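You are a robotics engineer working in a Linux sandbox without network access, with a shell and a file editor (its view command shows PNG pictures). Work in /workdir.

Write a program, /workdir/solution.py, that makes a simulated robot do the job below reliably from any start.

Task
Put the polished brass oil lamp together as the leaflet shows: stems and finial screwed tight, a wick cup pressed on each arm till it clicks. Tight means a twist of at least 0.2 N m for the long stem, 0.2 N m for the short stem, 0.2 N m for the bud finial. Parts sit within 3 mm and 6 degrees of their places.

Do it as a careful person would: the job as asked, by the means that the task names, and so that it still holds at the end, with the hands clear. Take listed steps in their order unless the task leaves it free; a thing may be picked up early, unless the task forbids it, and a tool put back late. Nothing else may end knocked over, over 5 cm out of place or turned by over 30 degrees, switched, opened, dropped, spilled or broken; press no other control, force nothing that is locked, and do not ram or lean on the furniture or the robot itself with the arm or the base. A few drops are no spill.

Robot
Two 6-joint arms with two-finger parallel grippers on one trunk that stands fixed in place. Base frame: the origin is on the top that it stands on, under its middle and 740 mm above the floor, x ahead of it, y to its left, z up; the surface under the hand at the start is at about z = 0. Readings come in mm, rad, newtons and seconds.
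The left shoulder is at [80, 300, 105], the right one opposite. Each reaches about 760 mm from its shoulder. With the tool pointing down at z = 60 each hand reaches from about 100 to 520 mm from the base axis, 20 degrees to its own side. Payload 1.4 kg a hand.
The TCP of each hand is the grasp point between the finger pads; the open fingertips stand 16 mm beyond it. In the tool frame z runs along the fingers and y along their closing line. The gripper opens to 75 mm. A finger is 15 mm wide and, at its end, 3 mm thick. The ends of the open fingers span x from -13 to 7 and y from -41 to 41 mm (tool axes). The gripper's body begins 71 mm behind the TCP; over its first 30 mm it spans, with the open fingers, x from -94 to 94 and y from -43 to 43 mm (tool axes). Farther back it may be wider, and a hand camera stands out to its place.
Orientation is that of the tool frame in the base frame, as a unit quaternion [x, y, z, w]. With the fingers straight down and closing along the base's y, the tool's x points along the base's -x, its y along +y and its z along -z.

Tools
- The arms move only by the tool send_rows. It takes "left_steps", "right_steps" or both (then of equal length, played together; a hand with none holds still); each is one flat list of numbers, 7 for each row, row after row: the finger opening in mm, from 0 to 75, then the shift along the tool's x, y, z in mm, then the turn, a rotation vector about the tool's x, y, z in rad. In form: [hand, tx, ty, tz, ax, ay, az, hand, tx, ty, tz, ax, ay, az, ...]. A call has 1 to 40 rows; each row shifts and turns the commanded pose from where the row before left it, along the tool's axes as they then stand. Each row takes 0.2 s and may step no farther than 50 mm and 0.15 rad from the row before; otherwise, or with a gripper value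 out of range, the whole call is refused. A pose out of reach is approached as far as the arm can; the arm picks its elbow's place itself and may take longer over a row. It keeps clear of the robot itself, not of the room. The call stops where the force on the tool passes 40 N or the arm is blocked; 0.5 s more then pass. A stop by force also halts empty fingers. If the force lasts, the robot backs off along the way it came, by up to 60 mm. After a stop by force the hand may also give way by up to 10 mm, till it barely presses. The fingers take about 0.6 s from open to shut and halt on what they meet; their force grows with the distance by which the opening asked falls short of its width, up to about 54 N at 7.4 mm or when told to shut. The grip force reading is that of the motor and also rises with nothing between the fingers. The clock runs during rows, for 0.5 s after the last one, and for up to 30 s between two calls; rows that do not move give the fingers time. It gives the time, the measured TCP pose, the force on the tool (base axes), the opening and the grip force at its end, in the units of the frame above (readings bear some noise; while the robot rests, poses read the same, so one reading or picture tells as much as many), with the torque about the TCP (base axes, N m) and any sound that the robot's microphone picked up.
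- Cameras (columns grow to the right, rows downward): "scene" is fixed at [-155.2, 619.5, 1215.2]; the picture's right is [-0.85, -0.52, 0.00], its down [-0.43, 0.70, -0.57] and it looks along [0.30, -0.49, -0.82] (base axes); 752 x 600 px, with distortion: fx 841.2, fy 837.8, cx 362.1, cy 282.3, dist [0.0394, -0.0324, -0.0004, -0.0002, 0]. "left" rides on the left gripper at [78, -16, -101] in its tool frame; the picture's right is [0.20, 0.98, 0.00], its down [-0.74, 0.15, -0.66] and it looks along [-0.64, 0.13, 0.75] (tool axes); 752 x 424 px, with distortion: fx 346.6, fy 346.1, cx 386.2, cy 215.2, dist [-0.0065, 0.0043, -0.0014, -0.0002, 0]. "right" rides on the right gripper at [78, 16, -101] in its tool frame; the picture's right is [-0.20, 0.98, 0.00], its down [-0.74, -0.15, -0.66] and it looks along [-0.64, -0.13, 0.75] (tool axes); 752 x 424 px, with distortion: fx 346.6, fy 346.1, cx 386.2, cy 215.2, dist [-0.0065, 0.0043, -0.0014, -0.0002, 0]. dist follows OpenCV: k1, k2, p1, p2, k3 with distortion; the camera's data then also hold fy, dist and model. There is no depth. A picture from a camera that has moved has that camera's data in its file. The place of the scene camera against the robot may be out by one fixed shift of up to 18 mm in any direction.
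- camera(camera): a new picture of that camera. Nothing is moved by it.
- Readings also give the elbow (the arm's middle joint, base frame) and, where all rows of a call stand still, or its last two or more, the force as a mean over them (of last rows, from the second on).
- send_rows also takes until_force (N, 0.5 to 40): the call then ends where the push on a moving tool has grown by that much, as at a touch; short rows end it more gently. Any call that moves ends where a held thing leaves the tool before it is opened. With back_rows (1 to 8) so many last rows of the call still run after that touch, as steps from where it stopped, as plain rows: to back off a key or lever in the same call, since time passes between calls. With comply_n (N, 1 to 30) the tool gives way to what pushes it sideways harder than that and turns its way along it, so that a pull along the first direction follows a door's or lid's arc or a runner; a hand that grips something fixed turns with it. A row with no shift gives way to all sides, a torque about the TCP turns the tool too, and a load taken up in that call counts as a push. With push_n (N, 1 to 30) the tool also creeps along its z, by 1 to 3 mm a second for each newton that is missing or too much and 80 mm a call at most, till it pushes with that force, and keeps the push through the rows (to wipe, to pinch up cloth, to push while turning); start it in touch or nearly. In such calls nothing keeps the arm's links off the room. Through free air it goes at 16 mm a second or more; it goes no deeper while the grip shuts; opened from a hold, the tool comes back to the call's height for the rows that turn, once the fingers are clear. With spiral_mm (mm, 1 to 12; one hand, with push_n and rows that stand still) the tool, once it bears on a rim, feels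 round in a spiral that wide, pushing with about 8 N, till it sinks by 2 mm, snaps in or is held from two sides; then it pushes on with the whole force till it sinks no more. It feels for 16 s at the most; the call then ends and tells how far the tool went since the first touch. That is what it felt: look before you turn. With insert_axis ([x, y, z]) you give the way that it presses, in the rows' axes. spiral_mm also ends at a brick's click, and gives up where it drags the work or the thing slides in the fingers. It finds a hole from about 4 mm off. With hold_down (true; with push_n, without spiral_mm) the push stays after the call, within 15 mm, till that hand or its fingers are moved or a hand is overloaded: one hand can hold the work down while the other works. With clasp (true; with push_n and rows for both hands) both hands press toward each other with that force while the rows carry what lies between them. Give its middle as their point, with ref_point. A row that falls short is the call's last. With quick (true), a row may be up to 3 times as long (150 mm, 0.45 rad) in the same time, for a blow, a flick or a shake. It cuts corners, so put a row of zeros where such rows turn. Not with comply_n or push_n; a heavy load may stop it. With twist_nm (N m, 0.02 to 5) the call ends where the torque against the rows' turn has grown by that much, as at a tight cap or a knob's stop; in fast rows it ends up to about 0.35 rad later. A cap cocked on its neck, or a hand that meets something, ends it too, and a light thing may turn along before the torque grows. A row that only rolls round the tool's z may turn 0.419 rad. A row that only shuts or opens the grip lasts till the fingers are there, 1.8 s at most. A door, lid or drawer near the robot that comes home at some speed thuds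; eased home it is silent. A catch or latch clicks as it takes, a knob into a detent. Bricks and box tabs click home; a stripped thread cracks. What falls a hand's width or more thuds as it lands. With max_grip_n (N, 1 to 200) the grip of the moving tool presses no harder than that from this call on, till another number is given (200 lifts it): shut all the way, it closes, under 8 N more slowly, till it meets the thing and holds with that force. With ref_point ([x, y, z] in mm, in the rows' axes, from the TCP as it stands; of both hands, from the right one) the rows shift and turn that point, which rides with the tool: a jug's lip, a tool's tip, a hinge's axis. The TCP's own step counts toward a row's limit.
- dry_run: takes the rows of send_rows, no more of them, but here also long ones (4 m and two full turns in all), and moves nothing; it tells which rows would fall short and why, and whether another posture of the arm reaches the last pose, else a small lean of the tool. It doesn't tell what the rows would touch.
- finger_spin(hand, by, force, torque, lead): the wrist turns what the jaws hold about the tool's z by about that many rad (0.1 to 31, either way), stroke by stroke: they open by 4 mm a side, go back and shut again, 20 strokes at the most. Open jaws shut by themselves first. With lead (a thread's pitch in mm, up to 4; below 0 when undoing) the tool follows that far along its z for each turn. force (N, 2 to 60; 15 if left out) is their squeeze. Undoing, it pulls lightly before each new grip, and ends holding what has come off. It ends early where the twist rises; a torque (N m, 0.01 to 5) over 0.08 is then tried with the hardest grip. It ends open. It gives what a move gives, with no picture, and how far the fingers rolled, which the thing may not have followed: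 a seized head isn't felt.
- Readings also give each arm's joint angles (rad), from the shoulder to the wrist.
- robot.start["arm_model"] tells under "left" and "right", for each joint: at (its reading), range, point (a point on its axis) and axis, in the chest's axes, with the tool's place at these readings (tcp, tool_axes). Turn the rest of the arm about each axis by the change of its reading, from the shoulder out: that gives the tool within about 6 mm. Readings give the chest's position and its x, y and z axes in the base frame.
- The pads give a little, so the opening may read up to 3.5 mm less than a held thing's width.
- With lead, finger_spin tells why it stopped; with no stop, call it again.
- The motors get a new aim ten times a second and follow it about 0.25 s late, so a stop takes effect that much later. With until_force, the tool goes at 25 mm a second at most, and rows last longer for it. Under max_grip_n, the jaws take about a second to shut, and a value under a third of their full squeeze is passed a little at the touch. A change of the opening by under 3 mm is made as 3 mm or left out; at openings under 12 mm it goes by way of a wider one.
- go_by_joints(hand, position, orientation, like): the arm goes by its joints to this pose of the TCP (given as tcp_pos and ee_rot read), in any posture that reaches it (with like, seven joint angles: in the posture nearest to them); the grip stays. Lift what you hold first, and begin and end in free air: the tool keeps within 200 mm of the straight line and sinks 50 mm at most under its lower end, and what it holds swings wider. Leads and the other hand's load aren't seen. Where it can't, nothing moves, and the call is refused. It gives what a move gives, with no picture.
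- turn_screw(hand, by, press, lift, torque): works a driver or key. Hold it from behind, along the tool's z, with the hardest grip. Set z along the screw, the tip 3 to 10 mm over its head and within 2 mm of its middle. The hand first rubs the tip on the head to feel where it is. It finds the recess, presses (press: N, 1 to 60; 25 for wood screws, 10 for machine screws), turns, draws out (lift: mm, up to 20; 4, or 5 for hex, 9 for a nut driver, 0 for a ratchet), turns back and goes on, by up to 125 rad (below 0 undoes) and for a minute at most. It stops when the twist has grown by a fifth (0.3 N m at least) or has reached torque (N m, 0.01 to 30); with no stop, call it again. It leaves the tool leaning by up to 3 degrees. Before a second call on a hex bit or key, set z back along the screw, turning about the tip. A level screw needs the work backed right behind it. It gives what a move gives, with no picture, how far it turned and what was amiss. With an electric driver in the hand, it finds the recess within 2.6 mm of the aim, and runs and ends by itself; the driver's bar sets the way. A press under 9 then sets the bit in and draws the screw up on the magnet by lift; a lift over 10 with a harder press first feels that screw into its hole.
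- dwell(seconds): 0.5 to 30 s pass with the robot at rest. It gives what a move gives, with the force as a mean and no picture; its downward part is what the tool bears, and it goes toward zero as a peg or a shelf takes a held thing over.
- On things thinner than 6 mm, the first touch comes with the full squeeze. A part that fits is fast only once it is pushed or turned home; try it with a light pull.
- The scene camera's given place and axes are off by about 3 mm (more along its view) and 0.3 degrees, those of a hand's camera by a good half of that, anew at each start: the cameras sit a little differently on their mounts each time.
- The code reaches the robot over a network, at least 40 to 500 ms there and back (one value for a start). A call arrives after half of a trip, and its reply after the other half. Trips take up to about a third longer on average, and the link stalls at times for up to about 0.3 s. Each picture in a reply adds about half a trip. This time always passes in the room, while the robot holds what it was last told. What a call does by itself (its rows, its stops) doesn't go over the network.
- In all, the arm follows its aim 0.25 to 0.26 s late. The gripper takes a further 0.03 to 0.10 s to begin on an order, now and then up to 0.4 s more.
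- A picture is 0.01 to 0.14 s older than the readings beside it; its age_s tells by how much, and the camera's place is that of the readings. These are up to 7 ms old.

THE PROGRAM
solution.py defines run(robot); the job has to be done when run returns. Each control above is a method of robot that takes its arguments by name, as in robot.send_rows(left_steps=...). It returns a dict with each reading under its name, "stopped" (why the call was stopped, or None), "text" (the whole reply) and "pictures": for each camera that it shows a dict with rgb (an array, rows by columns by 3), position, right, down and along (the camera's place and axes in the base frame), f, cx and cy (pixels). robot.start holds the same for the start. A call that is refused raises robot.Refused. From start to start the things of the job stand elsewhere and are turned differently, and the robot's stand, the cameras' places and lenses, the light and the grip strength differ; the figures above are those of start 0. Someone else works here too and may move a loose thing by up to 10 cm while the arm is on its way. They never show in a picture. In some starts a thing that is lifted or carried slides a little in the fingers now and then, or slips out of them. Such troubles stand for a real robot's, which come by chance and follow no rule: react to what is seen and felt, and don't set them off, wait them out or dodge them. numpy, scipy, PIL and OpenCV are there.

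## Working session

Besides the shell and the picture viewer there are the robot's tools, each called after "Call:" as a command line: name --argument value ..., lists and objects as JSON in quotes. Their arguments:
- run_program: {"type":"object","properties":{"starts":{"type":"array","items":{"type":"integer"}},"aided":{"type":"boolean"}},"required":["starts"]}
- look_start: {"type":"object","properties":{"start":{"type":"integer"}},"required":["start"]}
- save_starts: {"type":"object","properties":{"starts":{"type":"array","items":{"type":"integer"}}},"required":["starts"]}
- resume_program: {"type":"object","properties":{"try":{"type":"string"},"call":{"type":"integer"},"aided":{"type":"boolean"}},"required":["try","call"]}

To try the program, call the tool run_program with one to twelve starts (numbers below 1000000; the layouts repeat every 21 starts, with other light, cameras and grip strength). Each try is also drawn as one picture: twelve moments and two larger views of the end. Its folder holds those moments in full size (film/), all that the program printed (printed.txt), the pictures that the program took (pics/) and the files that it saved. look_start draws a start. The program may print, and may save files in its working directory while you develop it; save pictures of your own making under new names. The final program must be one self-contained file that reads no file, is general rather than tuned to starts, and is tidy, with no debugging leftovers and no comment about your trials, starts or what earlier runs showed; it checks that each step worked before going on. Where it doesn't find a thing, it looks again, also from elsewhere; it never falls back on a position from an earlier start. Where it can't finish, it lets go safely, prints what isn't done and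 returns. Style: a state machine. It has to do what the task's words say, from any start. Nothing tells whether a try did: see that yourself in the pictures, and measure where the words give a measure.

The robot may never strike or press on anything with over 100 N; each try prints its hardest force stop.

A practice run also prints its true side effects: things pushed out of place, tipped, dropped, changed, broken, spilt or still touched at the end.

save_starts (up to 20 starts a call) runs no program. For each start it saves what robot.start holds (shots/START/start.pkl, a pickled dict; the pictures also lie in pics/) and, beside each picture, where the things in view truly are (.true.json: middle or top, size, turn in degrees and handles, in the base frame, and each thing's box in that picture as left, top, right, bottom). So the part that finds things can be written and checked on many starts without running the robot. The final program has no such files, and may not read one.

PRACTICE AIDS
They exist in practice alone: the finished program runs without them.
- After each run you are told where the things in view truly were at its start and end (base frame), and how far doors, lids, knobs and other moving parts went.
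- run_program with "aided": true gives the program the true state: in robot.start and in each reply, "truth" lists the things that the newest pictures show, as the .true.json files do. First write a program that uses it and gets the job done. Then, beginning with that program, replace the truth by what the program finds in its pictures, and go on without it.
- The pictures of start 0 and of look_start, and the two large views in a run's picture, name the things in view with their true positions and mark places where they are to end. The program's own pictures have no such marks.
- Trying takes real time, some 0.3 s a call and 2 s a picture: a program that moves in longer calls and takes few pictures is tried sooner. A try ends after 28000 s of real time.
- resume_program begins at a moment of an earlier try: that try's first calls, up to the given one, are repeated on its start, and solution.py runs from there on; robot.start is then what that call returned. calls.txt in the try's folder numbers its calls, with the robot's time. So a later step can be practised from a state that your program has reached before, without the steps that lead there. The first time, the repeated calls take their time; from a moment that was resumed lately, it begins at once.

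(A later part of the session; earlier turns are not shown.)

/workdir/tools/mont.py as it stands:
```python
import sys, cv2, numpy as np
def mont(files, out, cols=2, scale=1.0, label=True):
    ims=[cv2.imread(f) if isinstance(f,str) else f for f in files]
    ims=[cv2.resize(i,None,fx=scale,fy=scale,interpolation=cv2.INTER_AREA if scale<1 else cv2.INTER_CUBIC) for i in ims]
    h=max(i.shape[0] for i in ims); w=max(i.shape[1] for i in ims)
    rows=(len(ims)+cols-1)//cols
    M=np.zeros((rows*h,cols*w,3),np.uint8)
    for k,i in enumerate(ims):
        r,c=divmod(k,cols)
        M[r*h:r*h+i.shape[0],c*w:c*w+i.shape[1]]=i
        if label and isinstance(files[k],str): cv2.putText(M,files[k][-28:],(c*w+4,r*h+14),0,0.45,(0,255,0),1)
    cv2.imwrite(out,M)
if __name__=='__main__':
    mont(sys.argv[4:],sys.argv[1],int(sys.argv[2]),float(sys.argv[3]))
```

```bash
cd /workdir && cat src/h_job.py
```

```text
# --------------------------------------------------------------------------------------------------------- job

ORDER = ["dish", "large", "long", "ring", "small", "short", "star", "finial"] + ["cup"] * 5
# Heights on the lamp of each part's underside and of the tip of the rod that it goes on.
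STACK = {"dish": (34.4, 91), "large": (54.5, 91), "long": (82.4, 91), "ring": (132.4, 185.3), "small": (156.3, 185.3),
         "short": (176.3, 185.3), "star": (214.3, 245.3), "finial": (236, 245.3)}
SITE = np.array([270.0, 0, 0])          # where both arms reach all of the lamp
TIGHT = 0.3                             # N m
THREAD = 1.25                           # mm for a turn
HARDEST_PUSH = 32                       # N


class Job:
    """The state machine. Each state is a method that returns the next state."""

    def __init__(self, robot):
        self.robot, self.world = robot, World(robot)
        self.arms = left, right = [Arm(robot, self.world, side) for side in SIDES]
        left.other, right.other = right, left
        self.rng = np.random.default_rng(0)
        self.todo = [KINDS[name] for name in ORDER]
        self.arm, self.part = left, None
        self.site = None                # where the foot is to stand; None once it is there
        self.failures = Counter()
        self.inspected = []
        self.searches = 0

    def run(self):
        state = self.survey
        while state:
            state = self.step(state)

    def step(self, state):
        try:
            return state()
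        except (Trouble, self.robot.Refused) as trouble:
            print(f"{state.__name__}: {trouble}")
            self.failures[len(self.todo)] += 1
            if state == self.finish:
                return None
            return self.recover if self.failures[len(self.todo)] < 12 else self.finish

    # ---- looking

    def view(self, rooms, point, distance=250, elevation=50 * DEG, beyond=-12 * DEG, variety=0.0):
        """Looks at a point with the hand that can do so best."""
        options = [(cost + variety * self.rng.random(), room.arm, tool)
                   for room in rooms for cost, tool in zip(*view_poses(room, point, distance, elevation, beyond))]
        for cost, arm, tool in sorted(options, key=lambda option: option[0])[:3]:
            if np.isfinite(cost):
                try:
                    if not rooms[0].other:
                        arm.other.park()
                    arm.travel(tool)
                except Trouble:
                    continue
                return self.world.look(arm.side)
        return []

    def inspect(self, point):
        """Takes a near look at a place on the table, each time from somewhere else."""
        before = self.inspections(point)
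        self.inspected.append(point)
        self.view([Room(arm, alone=True) for arm in self.arms], point, 230 if before else 250, variety=3.0 * bool(before))

    def inspections(self, point):
        return sum(norm(point - other) < 40 for other in self.inspected)

    def clear_doubts(self):
        """Inspects all brass that has not been recognised for certain."""
        world = self.world
        for _ in range(30):
            doubts = [place for place in world.leads + [part.centre for part in world.loose() if not part.sure]
                      if self.inspections(place) < 3]
            if not doubts:
                break
            last = self.inspected[-1] if self.inspected else 600 * Y
            self.inspect(min(doubts, key=lambda place: norm(place - last)))

    def search(self, found):
        """Looks all over the table until something is found."""
        world = self.world
        for _ in range(3):
            for arm in self.arms:
                arm.park()
            places = np.stack(grid(np.arange(-120, 800, 50), np.arange(-900, 901, 50), [10]), -1).astype(float)
            reach = distances(places[:, :2], STAND[3:, :2]).min(1)
            x, y, _ = apply(inverse(world.leaflet_pose()), places).T
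            world.unseen = places[(reach < 720) & (distances(places[:, :2], STAND[:, :2]).min(1) > 75)
                                  & ((x < -15) | (np.abs(y) > LEAFLET_WIDTH / 2))
                                  & (world.on_table(places) | world.last_scene.hidden(places) & (places[:, 0] > 50))]
            self.inspected = self.inspected[-1:]
            world.look("scene")
            self.clear_doubts()
            while len(world.unseen) and not found():
                last = self.inspected[-1] if self.inspected else SITE
                nearest = np.argmin(norm(world.unseen - last) + norm(world.unseen - SITE))
                place, world.unseen = world.unseen[nearest], np.delete(world.unseen, nearest, 0)
                self.inspect(place)
                self.clear_doubts()
            world.unseen = world.unseen[:0]
            if found():
                return
            for part in world.loose():
                part.sure, part.detail = False, 0.0
        self.failures[len(self.todo)] += 12
        raise Trouble("a part is nowhere to be seen")

    def watch(self, point):
        """Brings the free hand to where it sees a point of the lamp from the side."""
        return self.view([Room(self.arm.other)], point, 250, 20 * DEG, 0.0, variety=0.5 * self.failures[len(self.todo)])

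    def look_with_both(self):
        return self.world.look(self.arm.other.side) + self.world.look(self.arm.side)

    # ---- getting ready

    def survey(self):
        world = self.world
        world.look("scene")
        world.find_leaflet()
        for arm in self.arms:
            swing = arm.goal[0]
            arm.swing_to(backward(shift(300 * towards(swing) + 200 * Z) @ attitude(swing, 25 * DEG)))
        for outward in (75 * DEG, 25 * DEG):
            for arm in self.arms:
                arm.swing_to(arm.resting(outward))
            world.look("scene")
            world.find_leaflet()
        return self.take_stock

    def take_stock(self):
        world = self.world
        if not world.foot:
            self.search(lambda: world.foot)
        for arm in self.arms[::-1]:
            self.view([Room(arm, alone=True)], origin(world.foot.pose), 330, 42 * DEG)
        self.clear_doubts()
        start = origin(world.foot.pose) * (1, 1, 0)
        sites = SITE + np.stack(grid(np.arange(-25, 36, 10), np.arange(-40, 41, 10), [0]), -1)
        self.site = min(sites, key=lambda site: 60 * len(self.in_the_way(start, site)) + norm(site - SITE))
        return self.make_room

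    def in_the_way(self, start, end):
        def blocks(part):
            balls = part_balls(part.kind)
            centres = apply(part.pose, balls[:, :3])
            return (np.minimum(segment_distance(centres, start, end), norm(centres - end) - 22) - balls[:, 3]).min() < 90

        return list(filter(blocks, self.world.loose()))

    def lane(self):
        here = origin(self.world.foot.pose) * (1, 1, 0)
        return [here, here if self.site is None else self.site]

    def make_room(self):
        """Takes away what lies between the foot and its site."""
        start, end = self.lane()
        if norm(end - start) < 12:
            self.site = None
            return self.choose
        parts = self.in_the_way(start, end)
        if not parts:
            return self.slide_foot
        self.part = parts[0]
        return self.pick

    def slide_foot(self):
        world, foot = self.world, self.world.foot
        start, end = self.lane()
        height, opening = GRIPS["foot"].standing * Z, 40
        places = np.linspace(start, end, 3 + int(norm(end - start) / 8)) + height
        options = []
        for arm in self.arms:
            bearings = heading(places - origin(arm.hand.parent.pose))
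            for aside, pitch in itertools.product((-0.4, 0, 0.4), (25, 35, 45)):
                turns = attitude(bearings + aside, np.full(len(places), pitch * DEG))
                stages = np.concatenate([shift(places) @ turns, (shift(places + 60 * Z) @ turns)[[0, -1]]])
                options.append((strain(Room(arm, [foot], alone=True), stages[None], opening, 3)[0], arm, turns))
        cost, arm, turns = min(options, key=lambda option: option[0])
        if not np.isfinite(cost):
            raise Trouble("the foot cannot be brought within reach of both arms")
        self.arm = arm
        arm.other.park()
        arm.opening = opening
        arm.travel(shift(places[0] + 65 * Z) @ turns[0])
        for above in (50, 0):
            if foot not in world.look(arm.side) or norm(self.lane()[0] - start) > 20:
                raise Trouble("the foot is not where it was seen")
            arm.line(shift(origin(foot.pose) + height + above * Z) @ turns[0])
        arm.settle(2)
        arm.grip(0)
        arm.push = 5 * unit(end - start)
        try:
            arm.through(shift(places) @ turns)
            while (end - origin(arm.hand.pose)) @ unit(end - start) > 5 and norm(arm.push) < 12:
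                log("drag", origin(arm.hand.pose) - end, arm.force)  # DEV
                arm.push += 1.5 * unit(end - start)
                arm.send([arm.goal])
        finally:
            arm.relax()
            foot.put(None, shift(origin(arm.hand.pose) * (1, 1, 0)), resting_sigma(foot.local, 6, 0.01))
            arm.grip(opening)
        arm.lift(65)
        self.view([Room(arm, alone=True)], origin(foot.pose), 300, 42 * DEG)
        return self.make_room

    # ---- fetching

    def choose(self):
        """Settles on the next part."""
        world = self.world
        if self.site is not None:
            return self.make_room
        if not self.todo:
            return self.finish

        def candidates():
            return [part for part in world.loose(self.todo[0]) if part.sure]

        if not candidates():
            self.search(candidates)
        self.part = min(candidates(), key=lambda part: norm(part.centre - world.foot.centre) + 500 * tilt_of(part.pose))
        return self.pick

    def seats(self, kind):
        """Where on the lamp a part may go."""
        foot, rings = self.world.foot, self.world.lamp("ring")
        if kind.name == "cup" and rings:
            pegs = spin("z", np.arange(5) * FIFTH) @ shift([ARM_LENGTH, 0, 13.8])
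            return [Seat(rings[0], peg, 7.0) for peg in pegs
                    if all(norm(origin(peg) - origin(cup.local)) > 30 for cup in self.world.lamp("cup"))]
        bottom, tip = STACK[kind.name]
        yaw = heading(rings[0].local[:3, 0]) if rings else np.pi - heading(foot.pose[:3, 0])
        return [Seat(foot, shift(bottom * Z) @ spin("z", yaw), tip - bottom)]

    def plan_grasp(self, part):
        """The best grasp, and whether the part can be fitted with it."""
        world, kind = self.world, part.kind
        rooms = [Room(arm, [part], alone=True) for arm in self.arms]
        costs = fitting_costs(self.arms, kind, self.seats(kind)) if self.site is None else None
        direct = direct_grasps(rooms, kind, part.pose, costs) if costs else []
        if direct and direct[0].cost < 6:
            return direct[0], True
        best, plan = (direct[0].cost, (direct[0], True)) if direct else (np.inf, None)
        for grasp in sorted((grasp for room in rooms for grasp in grasps(room, kind, part.pose)), key=lambda grasp: grasp.cost)[:6]:
            cost = grasp.cost + best_put_down(world, grasp.arm, part, grasp.hold, self.lane(), costs)[0]
            if cost < best:
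                best, plan = cost, (grasp, False)
        log("indirect", best, [d.cost for d in direct[:1]])  # DEV
        if not plan:
            raise Trouble(f"the {kind.title} cannot be gripped where it lies")
        return plan

    def pick(self):
        world, part, kind = self.world, self.part, self.part.kind
        grasp, direct = self.plan_grasp(part)
        log("grasp", kind.name, part.centre, grasp.arm.side, grasp.pitch, grasp.cost, direct)  # DEV
        arm = self.arm = grasp.arm
        planned = part.pose

        def tool(above):
            return shift(above * Z) @ part.pose @ inverse(grasp.hold)

        def still_there():
            seen = part in world.look(arm.side)
            return part in world.parts and norm(origin(part.pose) - origin(planned)) < 20, seen

        arm.other.park()
        arm.opening = 75
        arm.travel(tool(STANDOFF))
        there, seen = still_there()
        if there:
            arm.opening = grasp.opening
            arm.line(tool(STANDOFF - 12))
            arm.settle(2.5)
            there, seen_again = still_there()
        if not there or not (seen or seen_again):
            if part in world.parts:
                part.sure, part.detail = False, 0.0
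            raise Trouble(f"the {kind.title} is not where it was seen")
        arm.line(tool(0), step=6)
        arm.settle(1.2)
        if not still_there()[0]:
            raise Trouble(f"the {kind.title} has moved")
        arm.line(tool(0))
        arm.settle(1.2)
        arm.grip(0)
        if abs(arm.width - GRIPS[kind.name].width) > 4:
            part.loosen([10, 10, 0, 0, 0, 0.2])
            raise Trouble(f"the fingers did not close on the {kind.title} as they should")
        hold = inverse(arm.hand.pose) @ part.pose
        hold = about(origin(hold), turn(np.cross(hold[:3, 2], unit(hold[:3, 2] * (1, 0, 1))))) @ hold
        part.put(arm.hand, shift(-hold[1, 3] * Y) @ hold, [1.5, 0.6, 1.5, 0.02, 0.05, 0.02])
        arm.carry(part)
        arm.lift(STANDOFF)
        if part not in world.look(arm.side):
            log("NOT SEEN IN HAND")  # DEV
        return self.fit if direct else self.put_down

    def put_down(self):
        world, arm, part, kind = self.world, self.arm, self.part, self.part.kind
        costs = fitting_costs(self.arms, kind, self.seats(kind)) if self.site is None else None
        cost, pose = best_put_down(world, arm, part, part.local, self.lane(), costs)
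        if pose is None:
            raise Trouble(f"there is no place to put the {kind.title} down")
        log("put down", origin(pose), cost)  # DEV
        arm.other.park()
        arm.travel(shift(STANDOFF * Z) @ pose @ inverse(part.local))
        self.allow_for_sliding()
        world.look(arm.side)
        arm.settle(3)
        arm.line(shift(-3 * Z) @ pose @ inverse(part.local), step=6)
        self.let_go(None, laid(part.pose, rest_of(kind, pose)), resting_sigma(pose, 4, 0.1))
        arm.lift(STANDOFF)
        world.look(arm.side)
        return self.choose

    def allow_for_sliding(self):
        self.part.loosen([2, 0, 2, 0, 0.04, 0])

    def let_go(self, parent, local, sigma):
        self.part.put(parent, local, sigma)
        self.arm.carry(None)
        self.arm.relax()
        self.arm.grip(open_width(self.part.kind))

    # ---- fitting

    def tool_over_seat(self, height):
        return shift(height * Z) @ self.seat.pose @ inverse(self.part.local)

    def off_seat(self):
        return origin(self.part.pose) - origin(self.seat.pose)

    def fit(self):
        """Brings the held part over its seat and lowers it onto the rod or peg."""
        world, arm, part, kind = self.world, self.arm, self.part, self.part.kind
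        room = Room(arm, alone=True)
        cost, self.seat = min((best_fitting(room, kind, part.local, seat, not kind.round) for seat in self.seats(kind)),
                              key=lambda fitting: fitting[0])
        log("fit cost", cost)  # DEV
        if not np.isfinite(cost):
            raise Trouble(f"the {kind.title} cannot be fitted as it is held")
        depth = self.seat.depth
        arm.other.park()
        arm.travel(self.tool_over_seat(depth + 22))
        self.watch(origin(self.seat.pose) + depth * Z)
        for _ in range(4):
            self.allow_for_sliding()
            self.align(depth + 6)
            if self.enter(depth):
                return self.start_thread if kind.screwed else self.press if kind.name == "cup" else self.lower
            arm.line(self.tool_over_seat(depth + 14))
        raise Trouble(f"the {kind.title} does not go on")

    def align(self, height):
        for attempt in range(5):
            self.look_with_both()
            off = self.off_seat() - height * Z
            log("align", off, tilt_of(self.part.pose) / DEG)  # DEV
            if attempt and norm(off[:2]) < 0.8 and abs(off[2]) < 3:
                break
            self.arm.line(self.tool_over_seat(height), step=5)
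            self.arm.settle(0.7, point=origin(self.part.local))

    def enter(self, depth):
        """Lowers the part over the tip, and feels round for the hole if it rests on the tip."""
        arm = self.arm
        arm.line(self.tool_over_seat(depth - 9), step=2)
        for radius in (3, 6, None):
            log("enter", self.off_seat() - depth * Z)  # DEV
            if self.off_seat()[2] < depth - 3.5:
                return True
            if radius:
                share = np.arange(1, 25) / 24
                arm.through(shift(radius * np.sin(np.pi * share)[:, None] * towards(25 * share)) @ arm.aim)
                self.world.foot.loosen([0.5, 0.5, 0, 0, 0, 0])
        return False

    def lower(self):
        """Slides a plain part down its rod and leaves it there."""
        arm, seat = self.arm, self.seat
        arm.line(self.tool_over_seat(-3), step=4)
        if not self.part.kind.round:
            self.look_with_both()
            arm.line(self.tool_over_seat(-3))
        log("lowered", self.off_seat())  # DEV
        self.let_go(seat.base, shift(max(0, self.off_seat()[2]) * Z) @ seat.local, [0.5, 0.5, 3, 0.005, 0.005, 0.04])
        arm.lift(seat.depth + 10)
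        return self.check

    def turn_by(self, angle, **options):
        """Turns the hand about the lamp's axis."""
        count = 1 + int(abs(angle) / 0.12)
        turns = spin("z", angle * np.arange(1, count + 1) / count)
        return self.arm.through(about(origin(self.seat.pose), turns) @ self.arm.aim, **options)

    def start_thread(self):
        arm, seat = self.arm, self.seat
        self.turn_by(-55 * DEG)
        self.look_with_both()
        height = self.off_seat()[2]
        log("started", self.off_seat())  # DEV
        if height > seat.depth - 3:
            arm.line(self.tool_over_seat(seat.depth + 22))
            raise Trouble(f"the thread of the {self.part.kind.title} did not take")
        self.let_go(seat.base, shift(height * Z) @ seat.local, [0.3, 0.3, 1, 0.003, 0.003, 0.01])
        return self.screw

    def screw(self):
        """Turns a stem or the finial clockwise, stroke by stroke, until two strokes in a row meet the full twist."""
        world, arm, part, seat = self.world, self.arm, self.part, self.seat
        opening = open_width(part.kind)
        arm.other.park()
        first, last, pitch = best_stroke(Room(arm, [part]), origin(part.pose) + 10 * Z, opening)
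        log("stroke", first / DEG, last / DEG, pitch / DEG)  # DEV

        def tool(yaw):
            return shift(origin(part.pose) + 9 * Z) @ attitude(yaw, pitch)

        if norm(origin(arm.aim) - origin(tool(0))) > 40:
            arm.opening = opening
            arm.travel(tool((first + last) / 2) @ shift(-60 * Z))
        arm.line(tool(np.clip(heading(arm.aim[:3, 2]), last, first)), step=6)
        stops = 0
        for _ in range(25):
            self.turn_by(wrap(first - heading(arm.aim[:3, 2])))
            world.look(arm.side)
            arm.line(tool(first))
            arm.settle(2.0, tries=2)
            arm.grip(0)
            if abs(arm.width - GRIPS[part.kind.name].width) > 4:
                raise Trouble(f"the fingers did not close on the {part.kind.title} as they should")
            stopped = self.turn_by(last - first, twist_nm=TIGHT)
            turned = wrap(first - heading(arm.hand.pose[:3, 2]))
            log("stroke", stopped, turned / DEG, arm.torque * 100, self.off_seat(), origin(arm.hand.pose) - origin(tool(0)), _yaws())  # DEV
            arm.grip(opening)
            part.local = shift(-THREAD * turned / (2 * np.pi) * Z) @ part.local
            self.shaken(2.0 if stopped else 0.5)
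            world.look(arm.side)
            arm.bias = np.zeros(6)
            arm.line(tool(first - turned))
            stops = stops + 1 if stopped and (not stops or turned < 35 * DEG) else int(stopped)
            if stops == 2:
                self.turn_by((first + last) / 2 - first + turned)
                arm.line(arm.aim @ shift(-60 * Z))
                self.watch(part.centre)
                return self.check
        raise Trouble(f"the {part.kind.title} does not get tight")

    def shaken(self, by):
        """Allows for the lamp and its loose parts having moved a little."""
        world = self.world
        keyed = world.lamp("ring") + world.lamp("star")
        world.foot.loosen([by, by, 0, 0, 0, 0.02 * by * bool(keyed)])
        for part in keyed:
            part.loosen([0, 0, 0, 0, 0, 0.015 * by])

    def press(self):
        """Presses a cup down on its peg, harder and harder, until it clicks."""
        arm, seat = self.arm, self.seat
        arm.line(self.tool_over_seat(0))
        for force in np.linspace(8, HARDEST_PUSH, 7):
            if arm.heard:
                break
            arm.push = -force * Z
            arm.send([arm.goal])
            log("press", force, arm.force, self.off_seat(), arm.heard)  # DEV
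        arm.push = np.zeros(3)
        arm.send([arm.goal])
        if "snap" not in arm.heard:
            arm.line(self.tool_over_seat(seat.depth + 22))
            raise Trouble("the wick cup did not click")
        self.let_go(seat.base, seat.local, [0.5, 0.5, 2, 0.01, 0.01, 0.01])
        arm.lift(35)
        return self.check

    def check(self):
        """Makes sure that the part sits where it belongs."""
        world, part, seat = self.world, self.part, self.seat
        self.shaken(1.0)
        seen = self.look_with_both()
        log("check", part.kind.name, part in seen, self.off_seat())  # DEV
        part.put(seat.base, shift(origin(seat.local) - origin(part.local)) @ part.local,
                 [0.3, 0.3, 0.4, 0.003, 0.003, 0.015])
        self.todo.pop(0)
        self.part = None
        self.arm.heard = ""
        return self.choose

    # ---- ending

    def recover(self):
        """Gets the hands free and clear after trouble."""
        world, arm = self.world, self.arm
        if arm.load and arm.width < 6:
            world.dropped.add(arm.load.kind)
            world.forget(arm.load)
            arm.carry(None)
        arm.relax()
        if arm.load:
            return self.put_down
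        if arm.opening < 10:
            arm.grip(min(75, arm.width + 22))
        if self.part in world.lamp():
            return self.screw if self.part.kind.screwed else self.check
        if arm.aim[2, 3] < 70:
            arm.lift(STANDOFF)
        return self.choose

    def finish(self):
        if self.todo:
            print("Not done:", ", ".join(kind.title for kind in self.todo))
        for arm in self.arms:
            arm.park()


def run(robot):
    Job(robot).run()
```

```bash
cd /workdir && ls tools && cat tools/build.py tools/wrap.py tools/py tools/e tools/tr tools/st.py; ls runs | tail -20; du -sh runs; df -h . | tail -1
```

```text
build.py
cal0.py
cal1.py
cal2.py
cal3.py
crops.py
det.py
det2.py
e
ed.py
edgestat.py
fake.py
hyper.py
layouts.py
ld.py
lg.py
mock.py
mont.py
py
rect.py
shapefit.py
st.py
tr
track0.py
trackall.sh
wrap.py
zoom.py
"build.py [dev [RUNDIR CALL] [stop=N]|final]: concatenates src/*.py -> lamp.py (+ solution.py)"
import glob,sys,re
code=''.join(open(f).read().rstrip()+'\n\n\n' for f in sorted(glob.glob('/workdir/src/*.py'))).rstrip()+'\n'
open('/workdir/lamp.py','w').write(code+'\ndef log(*a): pass\n')
if 'final' in sys.argv: open('/workdir/solution.py','w').write(''.join(l for l in code.splitlines(True) if not l.rstrip().endswith('# DEV')))
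if 'dev' in sys.argv:
    opts=dict(a.split('=',1) for a in sys.argv[2:])
    open('/workdir/solution.py','w').write(code+f'\n\nOPTS={opts!r}\n'+open('/workdir/tools/wrap.py').read())
# ---- dev wrapper: OPTS resume=RUN:CALL (state pickle), stop=N (stop when len(todo)<=N), fails=N, calls=N
import pickle as _pk, time as _tm, gzip as _gz, io as _io, os as _os, traceback as _tb, builtins as _bi
cv2.setNumThreads(1)
np.set_printoptions(precision=1,suppress=True,linewidth=200)
_NAME={'lamp foot':'foot','wide drip dish':'dish','large bead':'large','small bead':'small','five-armed ring':'ring','small star dish':'star','long stem':'long','short stem':'short','bud finial':'finial','wick cup':'cup'}
_G={}
def _fmt(a): return f'{a:.2f}' if isinstance(a,(float,np.floating)) else str(a)
def log(*a):
    _G['out'].write(f"{_G['rec'].n:4d} "+' '.join(map(_fmt,a))+'\n'); _G['out'].flush()
def print(*a): log('PRINT',*a); _G['said'].append(f"{_G['rec'].n} "+' '.join(map(str,a)))
class _Stop(BaseException): pass
class _Rec:
    def __init__(s,robot,n=0): s.r=robot; s.n=n; s.start=s.last=robot.start; s.Refused=robot.Refused; s.log=[('start',{},s.strip(robot.start))]
    def strip(s,d):
        d=dict(d); d['pictures']={c:{k:v for k,v in p.items() if k!='rgb'} for c,p in (d.get('pictures') or {}).items()}; d['n']=s.n; return d
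    def __getattr__(s,n):
        f=getattr(s.r,n)
        def g(**kw):
            if len(s.log)>int(OPTS.get('calls',4000)): raise _Stop
            t=_tm.time()
            try: d=f(**kw)
            except s.Refused as e:
                s.log.append(('refused',kw,{'text':str(e),'n':s.n})); raise
            s.n+=1; e=s.strip(d); e['wall']=_tm.time()-t; s.log.append((n,kw,e)); s.last=d
            if d.get('stopped') or d.get('heard'): log('   REPLY',d.get('stopped'),d.get('heard'))
            return d
        return g
class _P(_pk.Pickler):
    def persistent_id(s,o):
        if isinstance(o,type) and globals().get(o.__name__) is o and o.__module__==Job.__module__: return ('c',o.__name__)
        if isinstance(o,Kind): return ('k',o.name)
        if isinstance(o,_Rec): return ('r',)
        if isinstance(o,np.ndarray) and o.size>200000 and o.dtype!=bool: return ('n',)
class _U(_pk.Unpickler):
    def persistent_load(s,p): return globals()[p[1]] if p[0]=='c' else KINDS[p[1]] if p[0]=='k' else _G['rec'] if p[0]=='r' else None
def _truth(part,T):
    c=[t for t in T or [] if _NAME.get(t['name'])==part.kind.name]
    return min(c,key=lambda t:norm(part.centre-t['centre'])) if c else None
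def _yaws(): return ' '.join(f"{_NAME[t['name']]}:{t['yaw']:.0f}" for t in _G['rec'].last.get('truth') or [] if t['name']!='leaflet' and t['centre'][2]>40 and _NAME[t['name']] not in('dish','large','small','cup'))
_look,_step,_meas=World.look,Job.step,World._measure
def _meas2(self,picture,part,**k):
    f=_meas(self,picture,part,**k); _G['fits'][part]=f; _G['pic']=picture; return f
def _look2(self,name):
    _G['fits']={}; before=list(self.parts); t=_tm.process_time(); seen=_look(self,name); job=_G['job']; T=_G['rec'].last.get('truth'); s=''
    for p in (job.part,self.foot):
        if p in self.parts:
            f=_G['fits'].get(p); u=_truth(p,T)
            s+=f' | {p.kind.name} '+(f'{f.score:.2f}/{f.shown:.1f}' if f else '-')+(f" err {p.centre-u['centre']} tilt {tilt_of(p.pose)/DEG:.0f}/{u['tilt']}" if u else '')
    new=[f"{p.kind.name}{'' if p.sure else '?'}" for p in self.parts if p not in before]; old=[f"{p.kind.name}{'' if p.sure else '?'}" for p in before if p not in self.parts]
    log(f'   look {name[0]} n={len(seen)}'+(f" +{','.join(new)}" if new else '')+(f" -{','.join(old)}" if old else '')+(f' leads={len(self.leads)}' if self.leads else '')+s)
    if 'onlook' in _G: _G['onlook'](self,name)
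    return seen
def _step2(self,state):
    if 'replay' not in _G:
        with _gz.open(f"states/{_G['rec'].n}.pkl",'wb',1) as f: _P(f).dump((self,state.__name__))
    log('STATE',state.__name__,self.part.kind.name if self.part else '',f"t={_G['rec'].last.get('t','')} cpu={_tm.process_time()-_G['cpu']:.0f}")
    if len(self.todo)<=int(OPTS.get('stop',-1)) or sum(self.failures.values())-_G['f0']>int(OPTS.get('fails',99)): raise _Stop
    return _step(self,state)
World.look,Job.step,World._measure=_look2,_step2,_meas2
def run(robot):
    res=OPTS.get('resume'); _os.makedirs('states',exist_ok=True)
    rec=_G['rec']=_Rec(robot,int(res.split(':')[1]) if res else 0); _G.setdefault('out',open('trace.txt','w')); _G['said']=[]; _G['cpu']=_tm.process_time(); w=_tm.time(); job=None
    try:
        if res: job,name=_U(_gz.open('/workdir/runs/%s/states/%s.pkl'%tuple(res.split(':')))).load()
        else: job,name=Job(rec),'survey'
        _G['job']=job; _G['f0']=sum(job.failures.values()); state=getattr(job,name)
        while state: state=job.step(state)
    except _Stop: log('STOPPED')
    except Exception: print(_tb.format_exc()[-900:])
    finally:
        if 'replay' not in _G: _pk.dump(rec.log,open('log.pkl','wb'))
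    log('END',[(t['name'],t['centre'],t['yaw'],t['tilt']) for t in rec.last.get('truth') or []])
    _bi.print('\n'.join(_G['said'])[-1200:]); _bi.print(f"left {len(job.todo)} calls {rec.n} cpu {_tm.process_time()-_G['cpu']:.0f} wall {_tm.time()-w:.0f}")
#!/bin/bash
# runs stdin with everything of st.py in scope
(echo "exec(open('/workdir/tools/st.py').read().split('if __name__')[0])"; cat) > /tmp/snip_$$.py; python /tmp/snip_$$.py "$@"; rm /tmp/snip_$$.py
#!/bin/bash
(cat /workdir/tools/ed.py; cat) | python -
#!/bin/bash
# tr RUN.START FROM TO [f]  (f keeps the foot column)
d=$(printf "/workdir/runs/%03d_start%s" ${1%.*} ${1#*.})
awk -v a=${2:-0} -v b=${3:-99999} '$1>=a && $1<=b' $d/trace.txt | if [ "$4" = f ]; then cat; else sed 's/ | foot.*//'; fi | sed 's/; the commanded pose is now the measured one//; s/  */ /g; s/\[ /[/g; s/ cpu=.*//' | cut -c1-170
"load(run,call) -> job from a state pickle, with the current src; replay(run,from,to,hook) with that run's own code"
import os; os.environ['OMP_NUM_THREADS']=os.environ['OPENBLAS_NUM_THREADS']='1'
import sys,glob,gzip,pickle,time,io; sys.path[:0]=['/workdir','/workdir/tools']
from mont import mont
_code=''.join(open(f).read().rstrip()+'\n\n\n' for f in sorted(glob.glob('/workdir/src/*.py')))+'OPTS={}\n'+open('/workdir/tools/wrap.py').read()
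open('/tmp/cur.py','w').write(_code); exec(compile(_code,'/tmp/cur.py','exec'))
print=_bi.print
def rundir(r):
    r=str(r); return r if r.startswith('/') else '/workdir/runs/'+r if '_' in r else sorted(glob.glob('/workdir/runs/%03d_start%s'%(int(r.split('.')[0]),r.split('.')[1] if '.' in r else '*')))[0]
class _Dummy:
    n=0; last={}
    class Refused(Exception): pass
def states(r): return sorted(int(f.split('/')[-1][:-4]) for f in glob.glob(rundir(r)+'/states/*.pkl'))
def load(r,call):
    _G['rec']=_Dummy(); _G['out']=sys.stdout; _G['said']=[]
    job,name=_U(gzip.open(f'{rundir(r)}/states/{call}.pkl')).load(); _G['job']=job; return job
def draw(pic,parts,notes={}):
    im=pic.rgb[:,:,::-1].astype(np.uint8).copy()
    for b in parts:
        P,n=pic.outline(b.kind,b.pose)
        if not len(P): continue
        h=pic.hidden(P); U=pic.pixels(P); ins=pic.inside(U,0)
        for u,hh in zip(U[ins],h[ins]): im[int(round(u[1])),int(round(u[0]))]=(255,0,0) if hh else (255,255,0)
        if b in notes and ins.any(): cv2.putText(im,notes[b],tuple(int(v) for v in U[ins].max(0)),0,.4,(0,255,0))
    return im
class Player:
    "answers with the logged replies"
    class Refused(Exception): pass
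    def __init__(s,r,n,end):
        s.dir=rundir(r); L=pickle.load(open(s.dir+'/log.pkl','rb')); s.n=n; s.end=end; s.first=L[0][2]['n']; s.start=s.last=[e for e in L if e[2]['n']==n and e[0]!='refused'][0][2]
        s.L=[e for e in L[1:] if e[2]['n']>n or e[0]=='refused' and e[2]['n']>=n]
        fs=sorted((f for f in glob.glob(s.dir+'/pics/*.png') if '/000_' not in f),key=lambda f:int(f.split('/')[-1].split('_')[0])); ns=[e[2]['n'] for e in L if e[0]=='camera']
        s.files=dict(zip(ns,fs[len(fs)-len(ns):]))
    def __getattr__(s,name):
        def g(**kw):
            if not s.L or s.n>=s.end: raise _Stop
            n,k,d=s.L.pop(0)
            if n=='refused': raise s.Refused(d['text'])
            while name=='camera' and n!='camera':
                if 'left_tcp_pos' in d:
                    for a in _G['job'].arms: a.read(d)
                n,k,d=s.L.pop(0)
            if n=='camera' and name!='camera': s.L.insert(0,(n,k,d)); return s.moved
            s.n=d['n']; s.last=d
            if n=='camera':
                c=k['camera']; assert c==kw['camera'],(s.n,c); d=dict(d,pictures={c:dict(d['pictures'][c],rgb=cv2.imread(s.files[s.n])[:,:,::-1].copy())})
            else: s.moved=d
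            return d
        return g
def replay(r,calls,start=None,quiet=True,hook=None):
    start=max(n for n in states(r) if n<min(calls)) if start is None else start
    _G.update(rec=Player(r,start,max(calls)),out=io.StringIO() if quiet else sys.stdout,said=[],replay=1,cpu=0,f0=0); ims=[]
    def onlook(W,name):
        if _G['rec'].n in calls:
            ims.append(draw(_G['pic'],W.parts,{p:f'{f.score:.2f}/{f.shown:.1f}' for p,f in _G['fits'].items() if f.score})); cv2.putText(ims[-1],f"{_G['rec'].n} {name}",(5,15),0,.5,(255,255,255))
            if hook: hook(W,_G['pic'])
    _G['onlook']=onlook
    job,name=_U(gzip.open(f'{rundir(r)}/states/{start}.pkl')).load(); _G['job']=job; state=getattr(job,name); _G['rec'].moved=job.arm.reply
    try:
        while state: state=job.step(state)
    except _Stop: pass
    return job,ims
def calls(r,a,b,*names):
    "raw readings and truth of a range of calls"
    for n,k,d in pickle.load(open(rundir(r)+'/log.pkl','rb')):
        if a<=d['n']<=b and n=='send_rows':
            s='left' if 'left_steps' in k else 'right'; q=np.array(d[s+'_joint angles'])[[0,1,3,4,5,6]]-(0,0,0,0,np.pi/2,0); q[[0,4,5]]*=-SIDES[s]
            T=[t for t in d.get('truth',[]) if _NAME.get(t['name']) in names and (t['name']!='wick cup' or norm(np.array(t['centre'])-d[s+'_tcp_pos'])<70)]
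            print(d['n'],s[0],len(k[s+'_steps'])//7,' '.join(f'{v:.2f}' for v in q),'F',*[round(v) for v in d[s+'_contact_force']],'w',d[s+'_gripper_width'],*[f"{_NAME[t['name']]} {t['centre'][0]:.0f},{t['centre'][1]:.0f},{t['foot_top_z'][0]:.0f} y{t['yaw']:.0f} t{t['tilt']}" for t in T])
if __name__=='__main__':
    job,ims=replay(sys.argv[1],[int(a) for a in sys.argv[2:] if a.isdigit()],quiet='v' not in sys.argv); mont(ims,'/workdir/my/m1.png',min(2,len(ims)))
014_start0
015_start0
016_start0
017_start0
018_start0
019_start0
020_start0
021_start1
021_start11
021_start2
021_start20
021_start4
021_start8
022_start0
023_start0
024_start0
025_start0
025_start1
025_start3
025_start4
863M	runs
/dev/vda        252G  2.5G   79G   4% /
```

```bash
cd /workdir && cat tools/fake.py tools/layouts.py; ls tools/*.py | xargs wc -l | tail -50
```

```text
"a World filled from the truth of a saved start"
from det import *
def fake(n):
    S=pickle.load(open(f'/workdir/shots/{n}/start.pkl','rb')); r=R(S); r.start=S; W=World(r); A=[Arm(r,W,s) for s in SIDES]; A[0].other,A[1].other=A[1],A[0]
    W._discover=lambda p:[]; W.look('scene'); W.find_leaflet(); return W,A
import json,glob,pickle,numpy as np,cv2,sys
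sys.path.insert(0,'/workdir'); sys.path.insert(0,'/workdir/tools')
from mont import mont
def things(n):
    T=[]
    for m in (n%21,n%21+21):
      for f in glob.glob(f'/workdir/shots/{m}/pics/*.true.json'):
        if m!=n: continue
        for t in json.load(open(f))['things']:
            if not any(u['name']==t['name'] and np.hypot(*(np.array(u['centre'])-t['centre'])[:2])<20 for u in T): T.append(t)
    return T
if __name__=='__main__':
    ims=[]
    for n in range(21):
        im=np.full((300,440,3),255,np.uint8); s=0.28
        P=lambda p:(int(220-p[1]*s),int(250-p[0]*s))
        S=pickle.load(open(f'/workdir/shots/{n}/start.pkl','rb'))
        for sg,side in((1,'left'),(-1,'right')):
            cv2.circle(im,P((60,300*sg)),int(50*s),(150,150,150),-1); cv2.circle(im,P((60,300*sg)),int(500*s),(220,220,220),1); cv2.line(im,P((60,300*sg)),P(S[side+'_tcp_pos']),(180,180,180),2)
        cv2.circle(im,P((0,0)),int(48*s),(150,150,150),-1)
        T=things(n)
        for t in T:
            c=np.array(t['centre'][:2]); a=np.radians(t['yaw']); d=np.array([np.cos(a),np.sin(a)]); e=np.array([-d[1],d[0]])
            if 'leaflet' in t['name']:
                cv2.polylines(im,[np.array([P(c+d*i*210+e*j*96) for i,j in((1,1),(1,-1),(-1,-1),(-1,1))])],True,(0,150,0))
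            elif t['tilt']>45: cv2.arrowedLine(im,P(c-d*t['size'][2]/2),P(c+d*t['size'][2]/2),(0,0,255),2,tipLength=.3)
            else:
                cv2.circle(im,P(c),int(t['size'][0]/2*s),(200,100,0) if 'cup' in t['name'] else (0,0,0),2 if 'foot' in t['name'] else 1)
                if t['size'][0]>70: cv2.putText(im,t['name'].split()[-2][:2],(P(c)[0]-8,P(c)[1]+4),0,.35,(0,0,0))
        cv2.putText(im,f"{n} n={len(T)} cam{np.round(S['pictures']['scene']['position'])}",(2,12),0,.4,(0,0,0)); cv2.rectangle(im,(0,0),(439,299),(0,0,0)); ims.append(im)
    mont(ims,'/workdir/my/layouts.png',4)
    8 tools/build.py
   41 tools/cal0.py
   24 tools/cal1.py
   78 tools/cal2.py
   40 tools/cal3.py
   25 tools/crops.py
   22 tools/det.py
   16 tools/det2.py
    8 tools/ed.py
   19 tools/edgestat.py
    5 tools/fake.py
   25 tools/hyper.py
   31 tools/layouts.py
   19 tools/ld.py
    8 tools/lg.py
   26 tools/mock.py
   14 tools/mont.py
   23 tools/rect.py
   53 tools/shapefit.py
   71 tools/st.py
   65 tools/track0.py
   73 tools/wrap.py
   24 tools/zoom.py
  718 total
```

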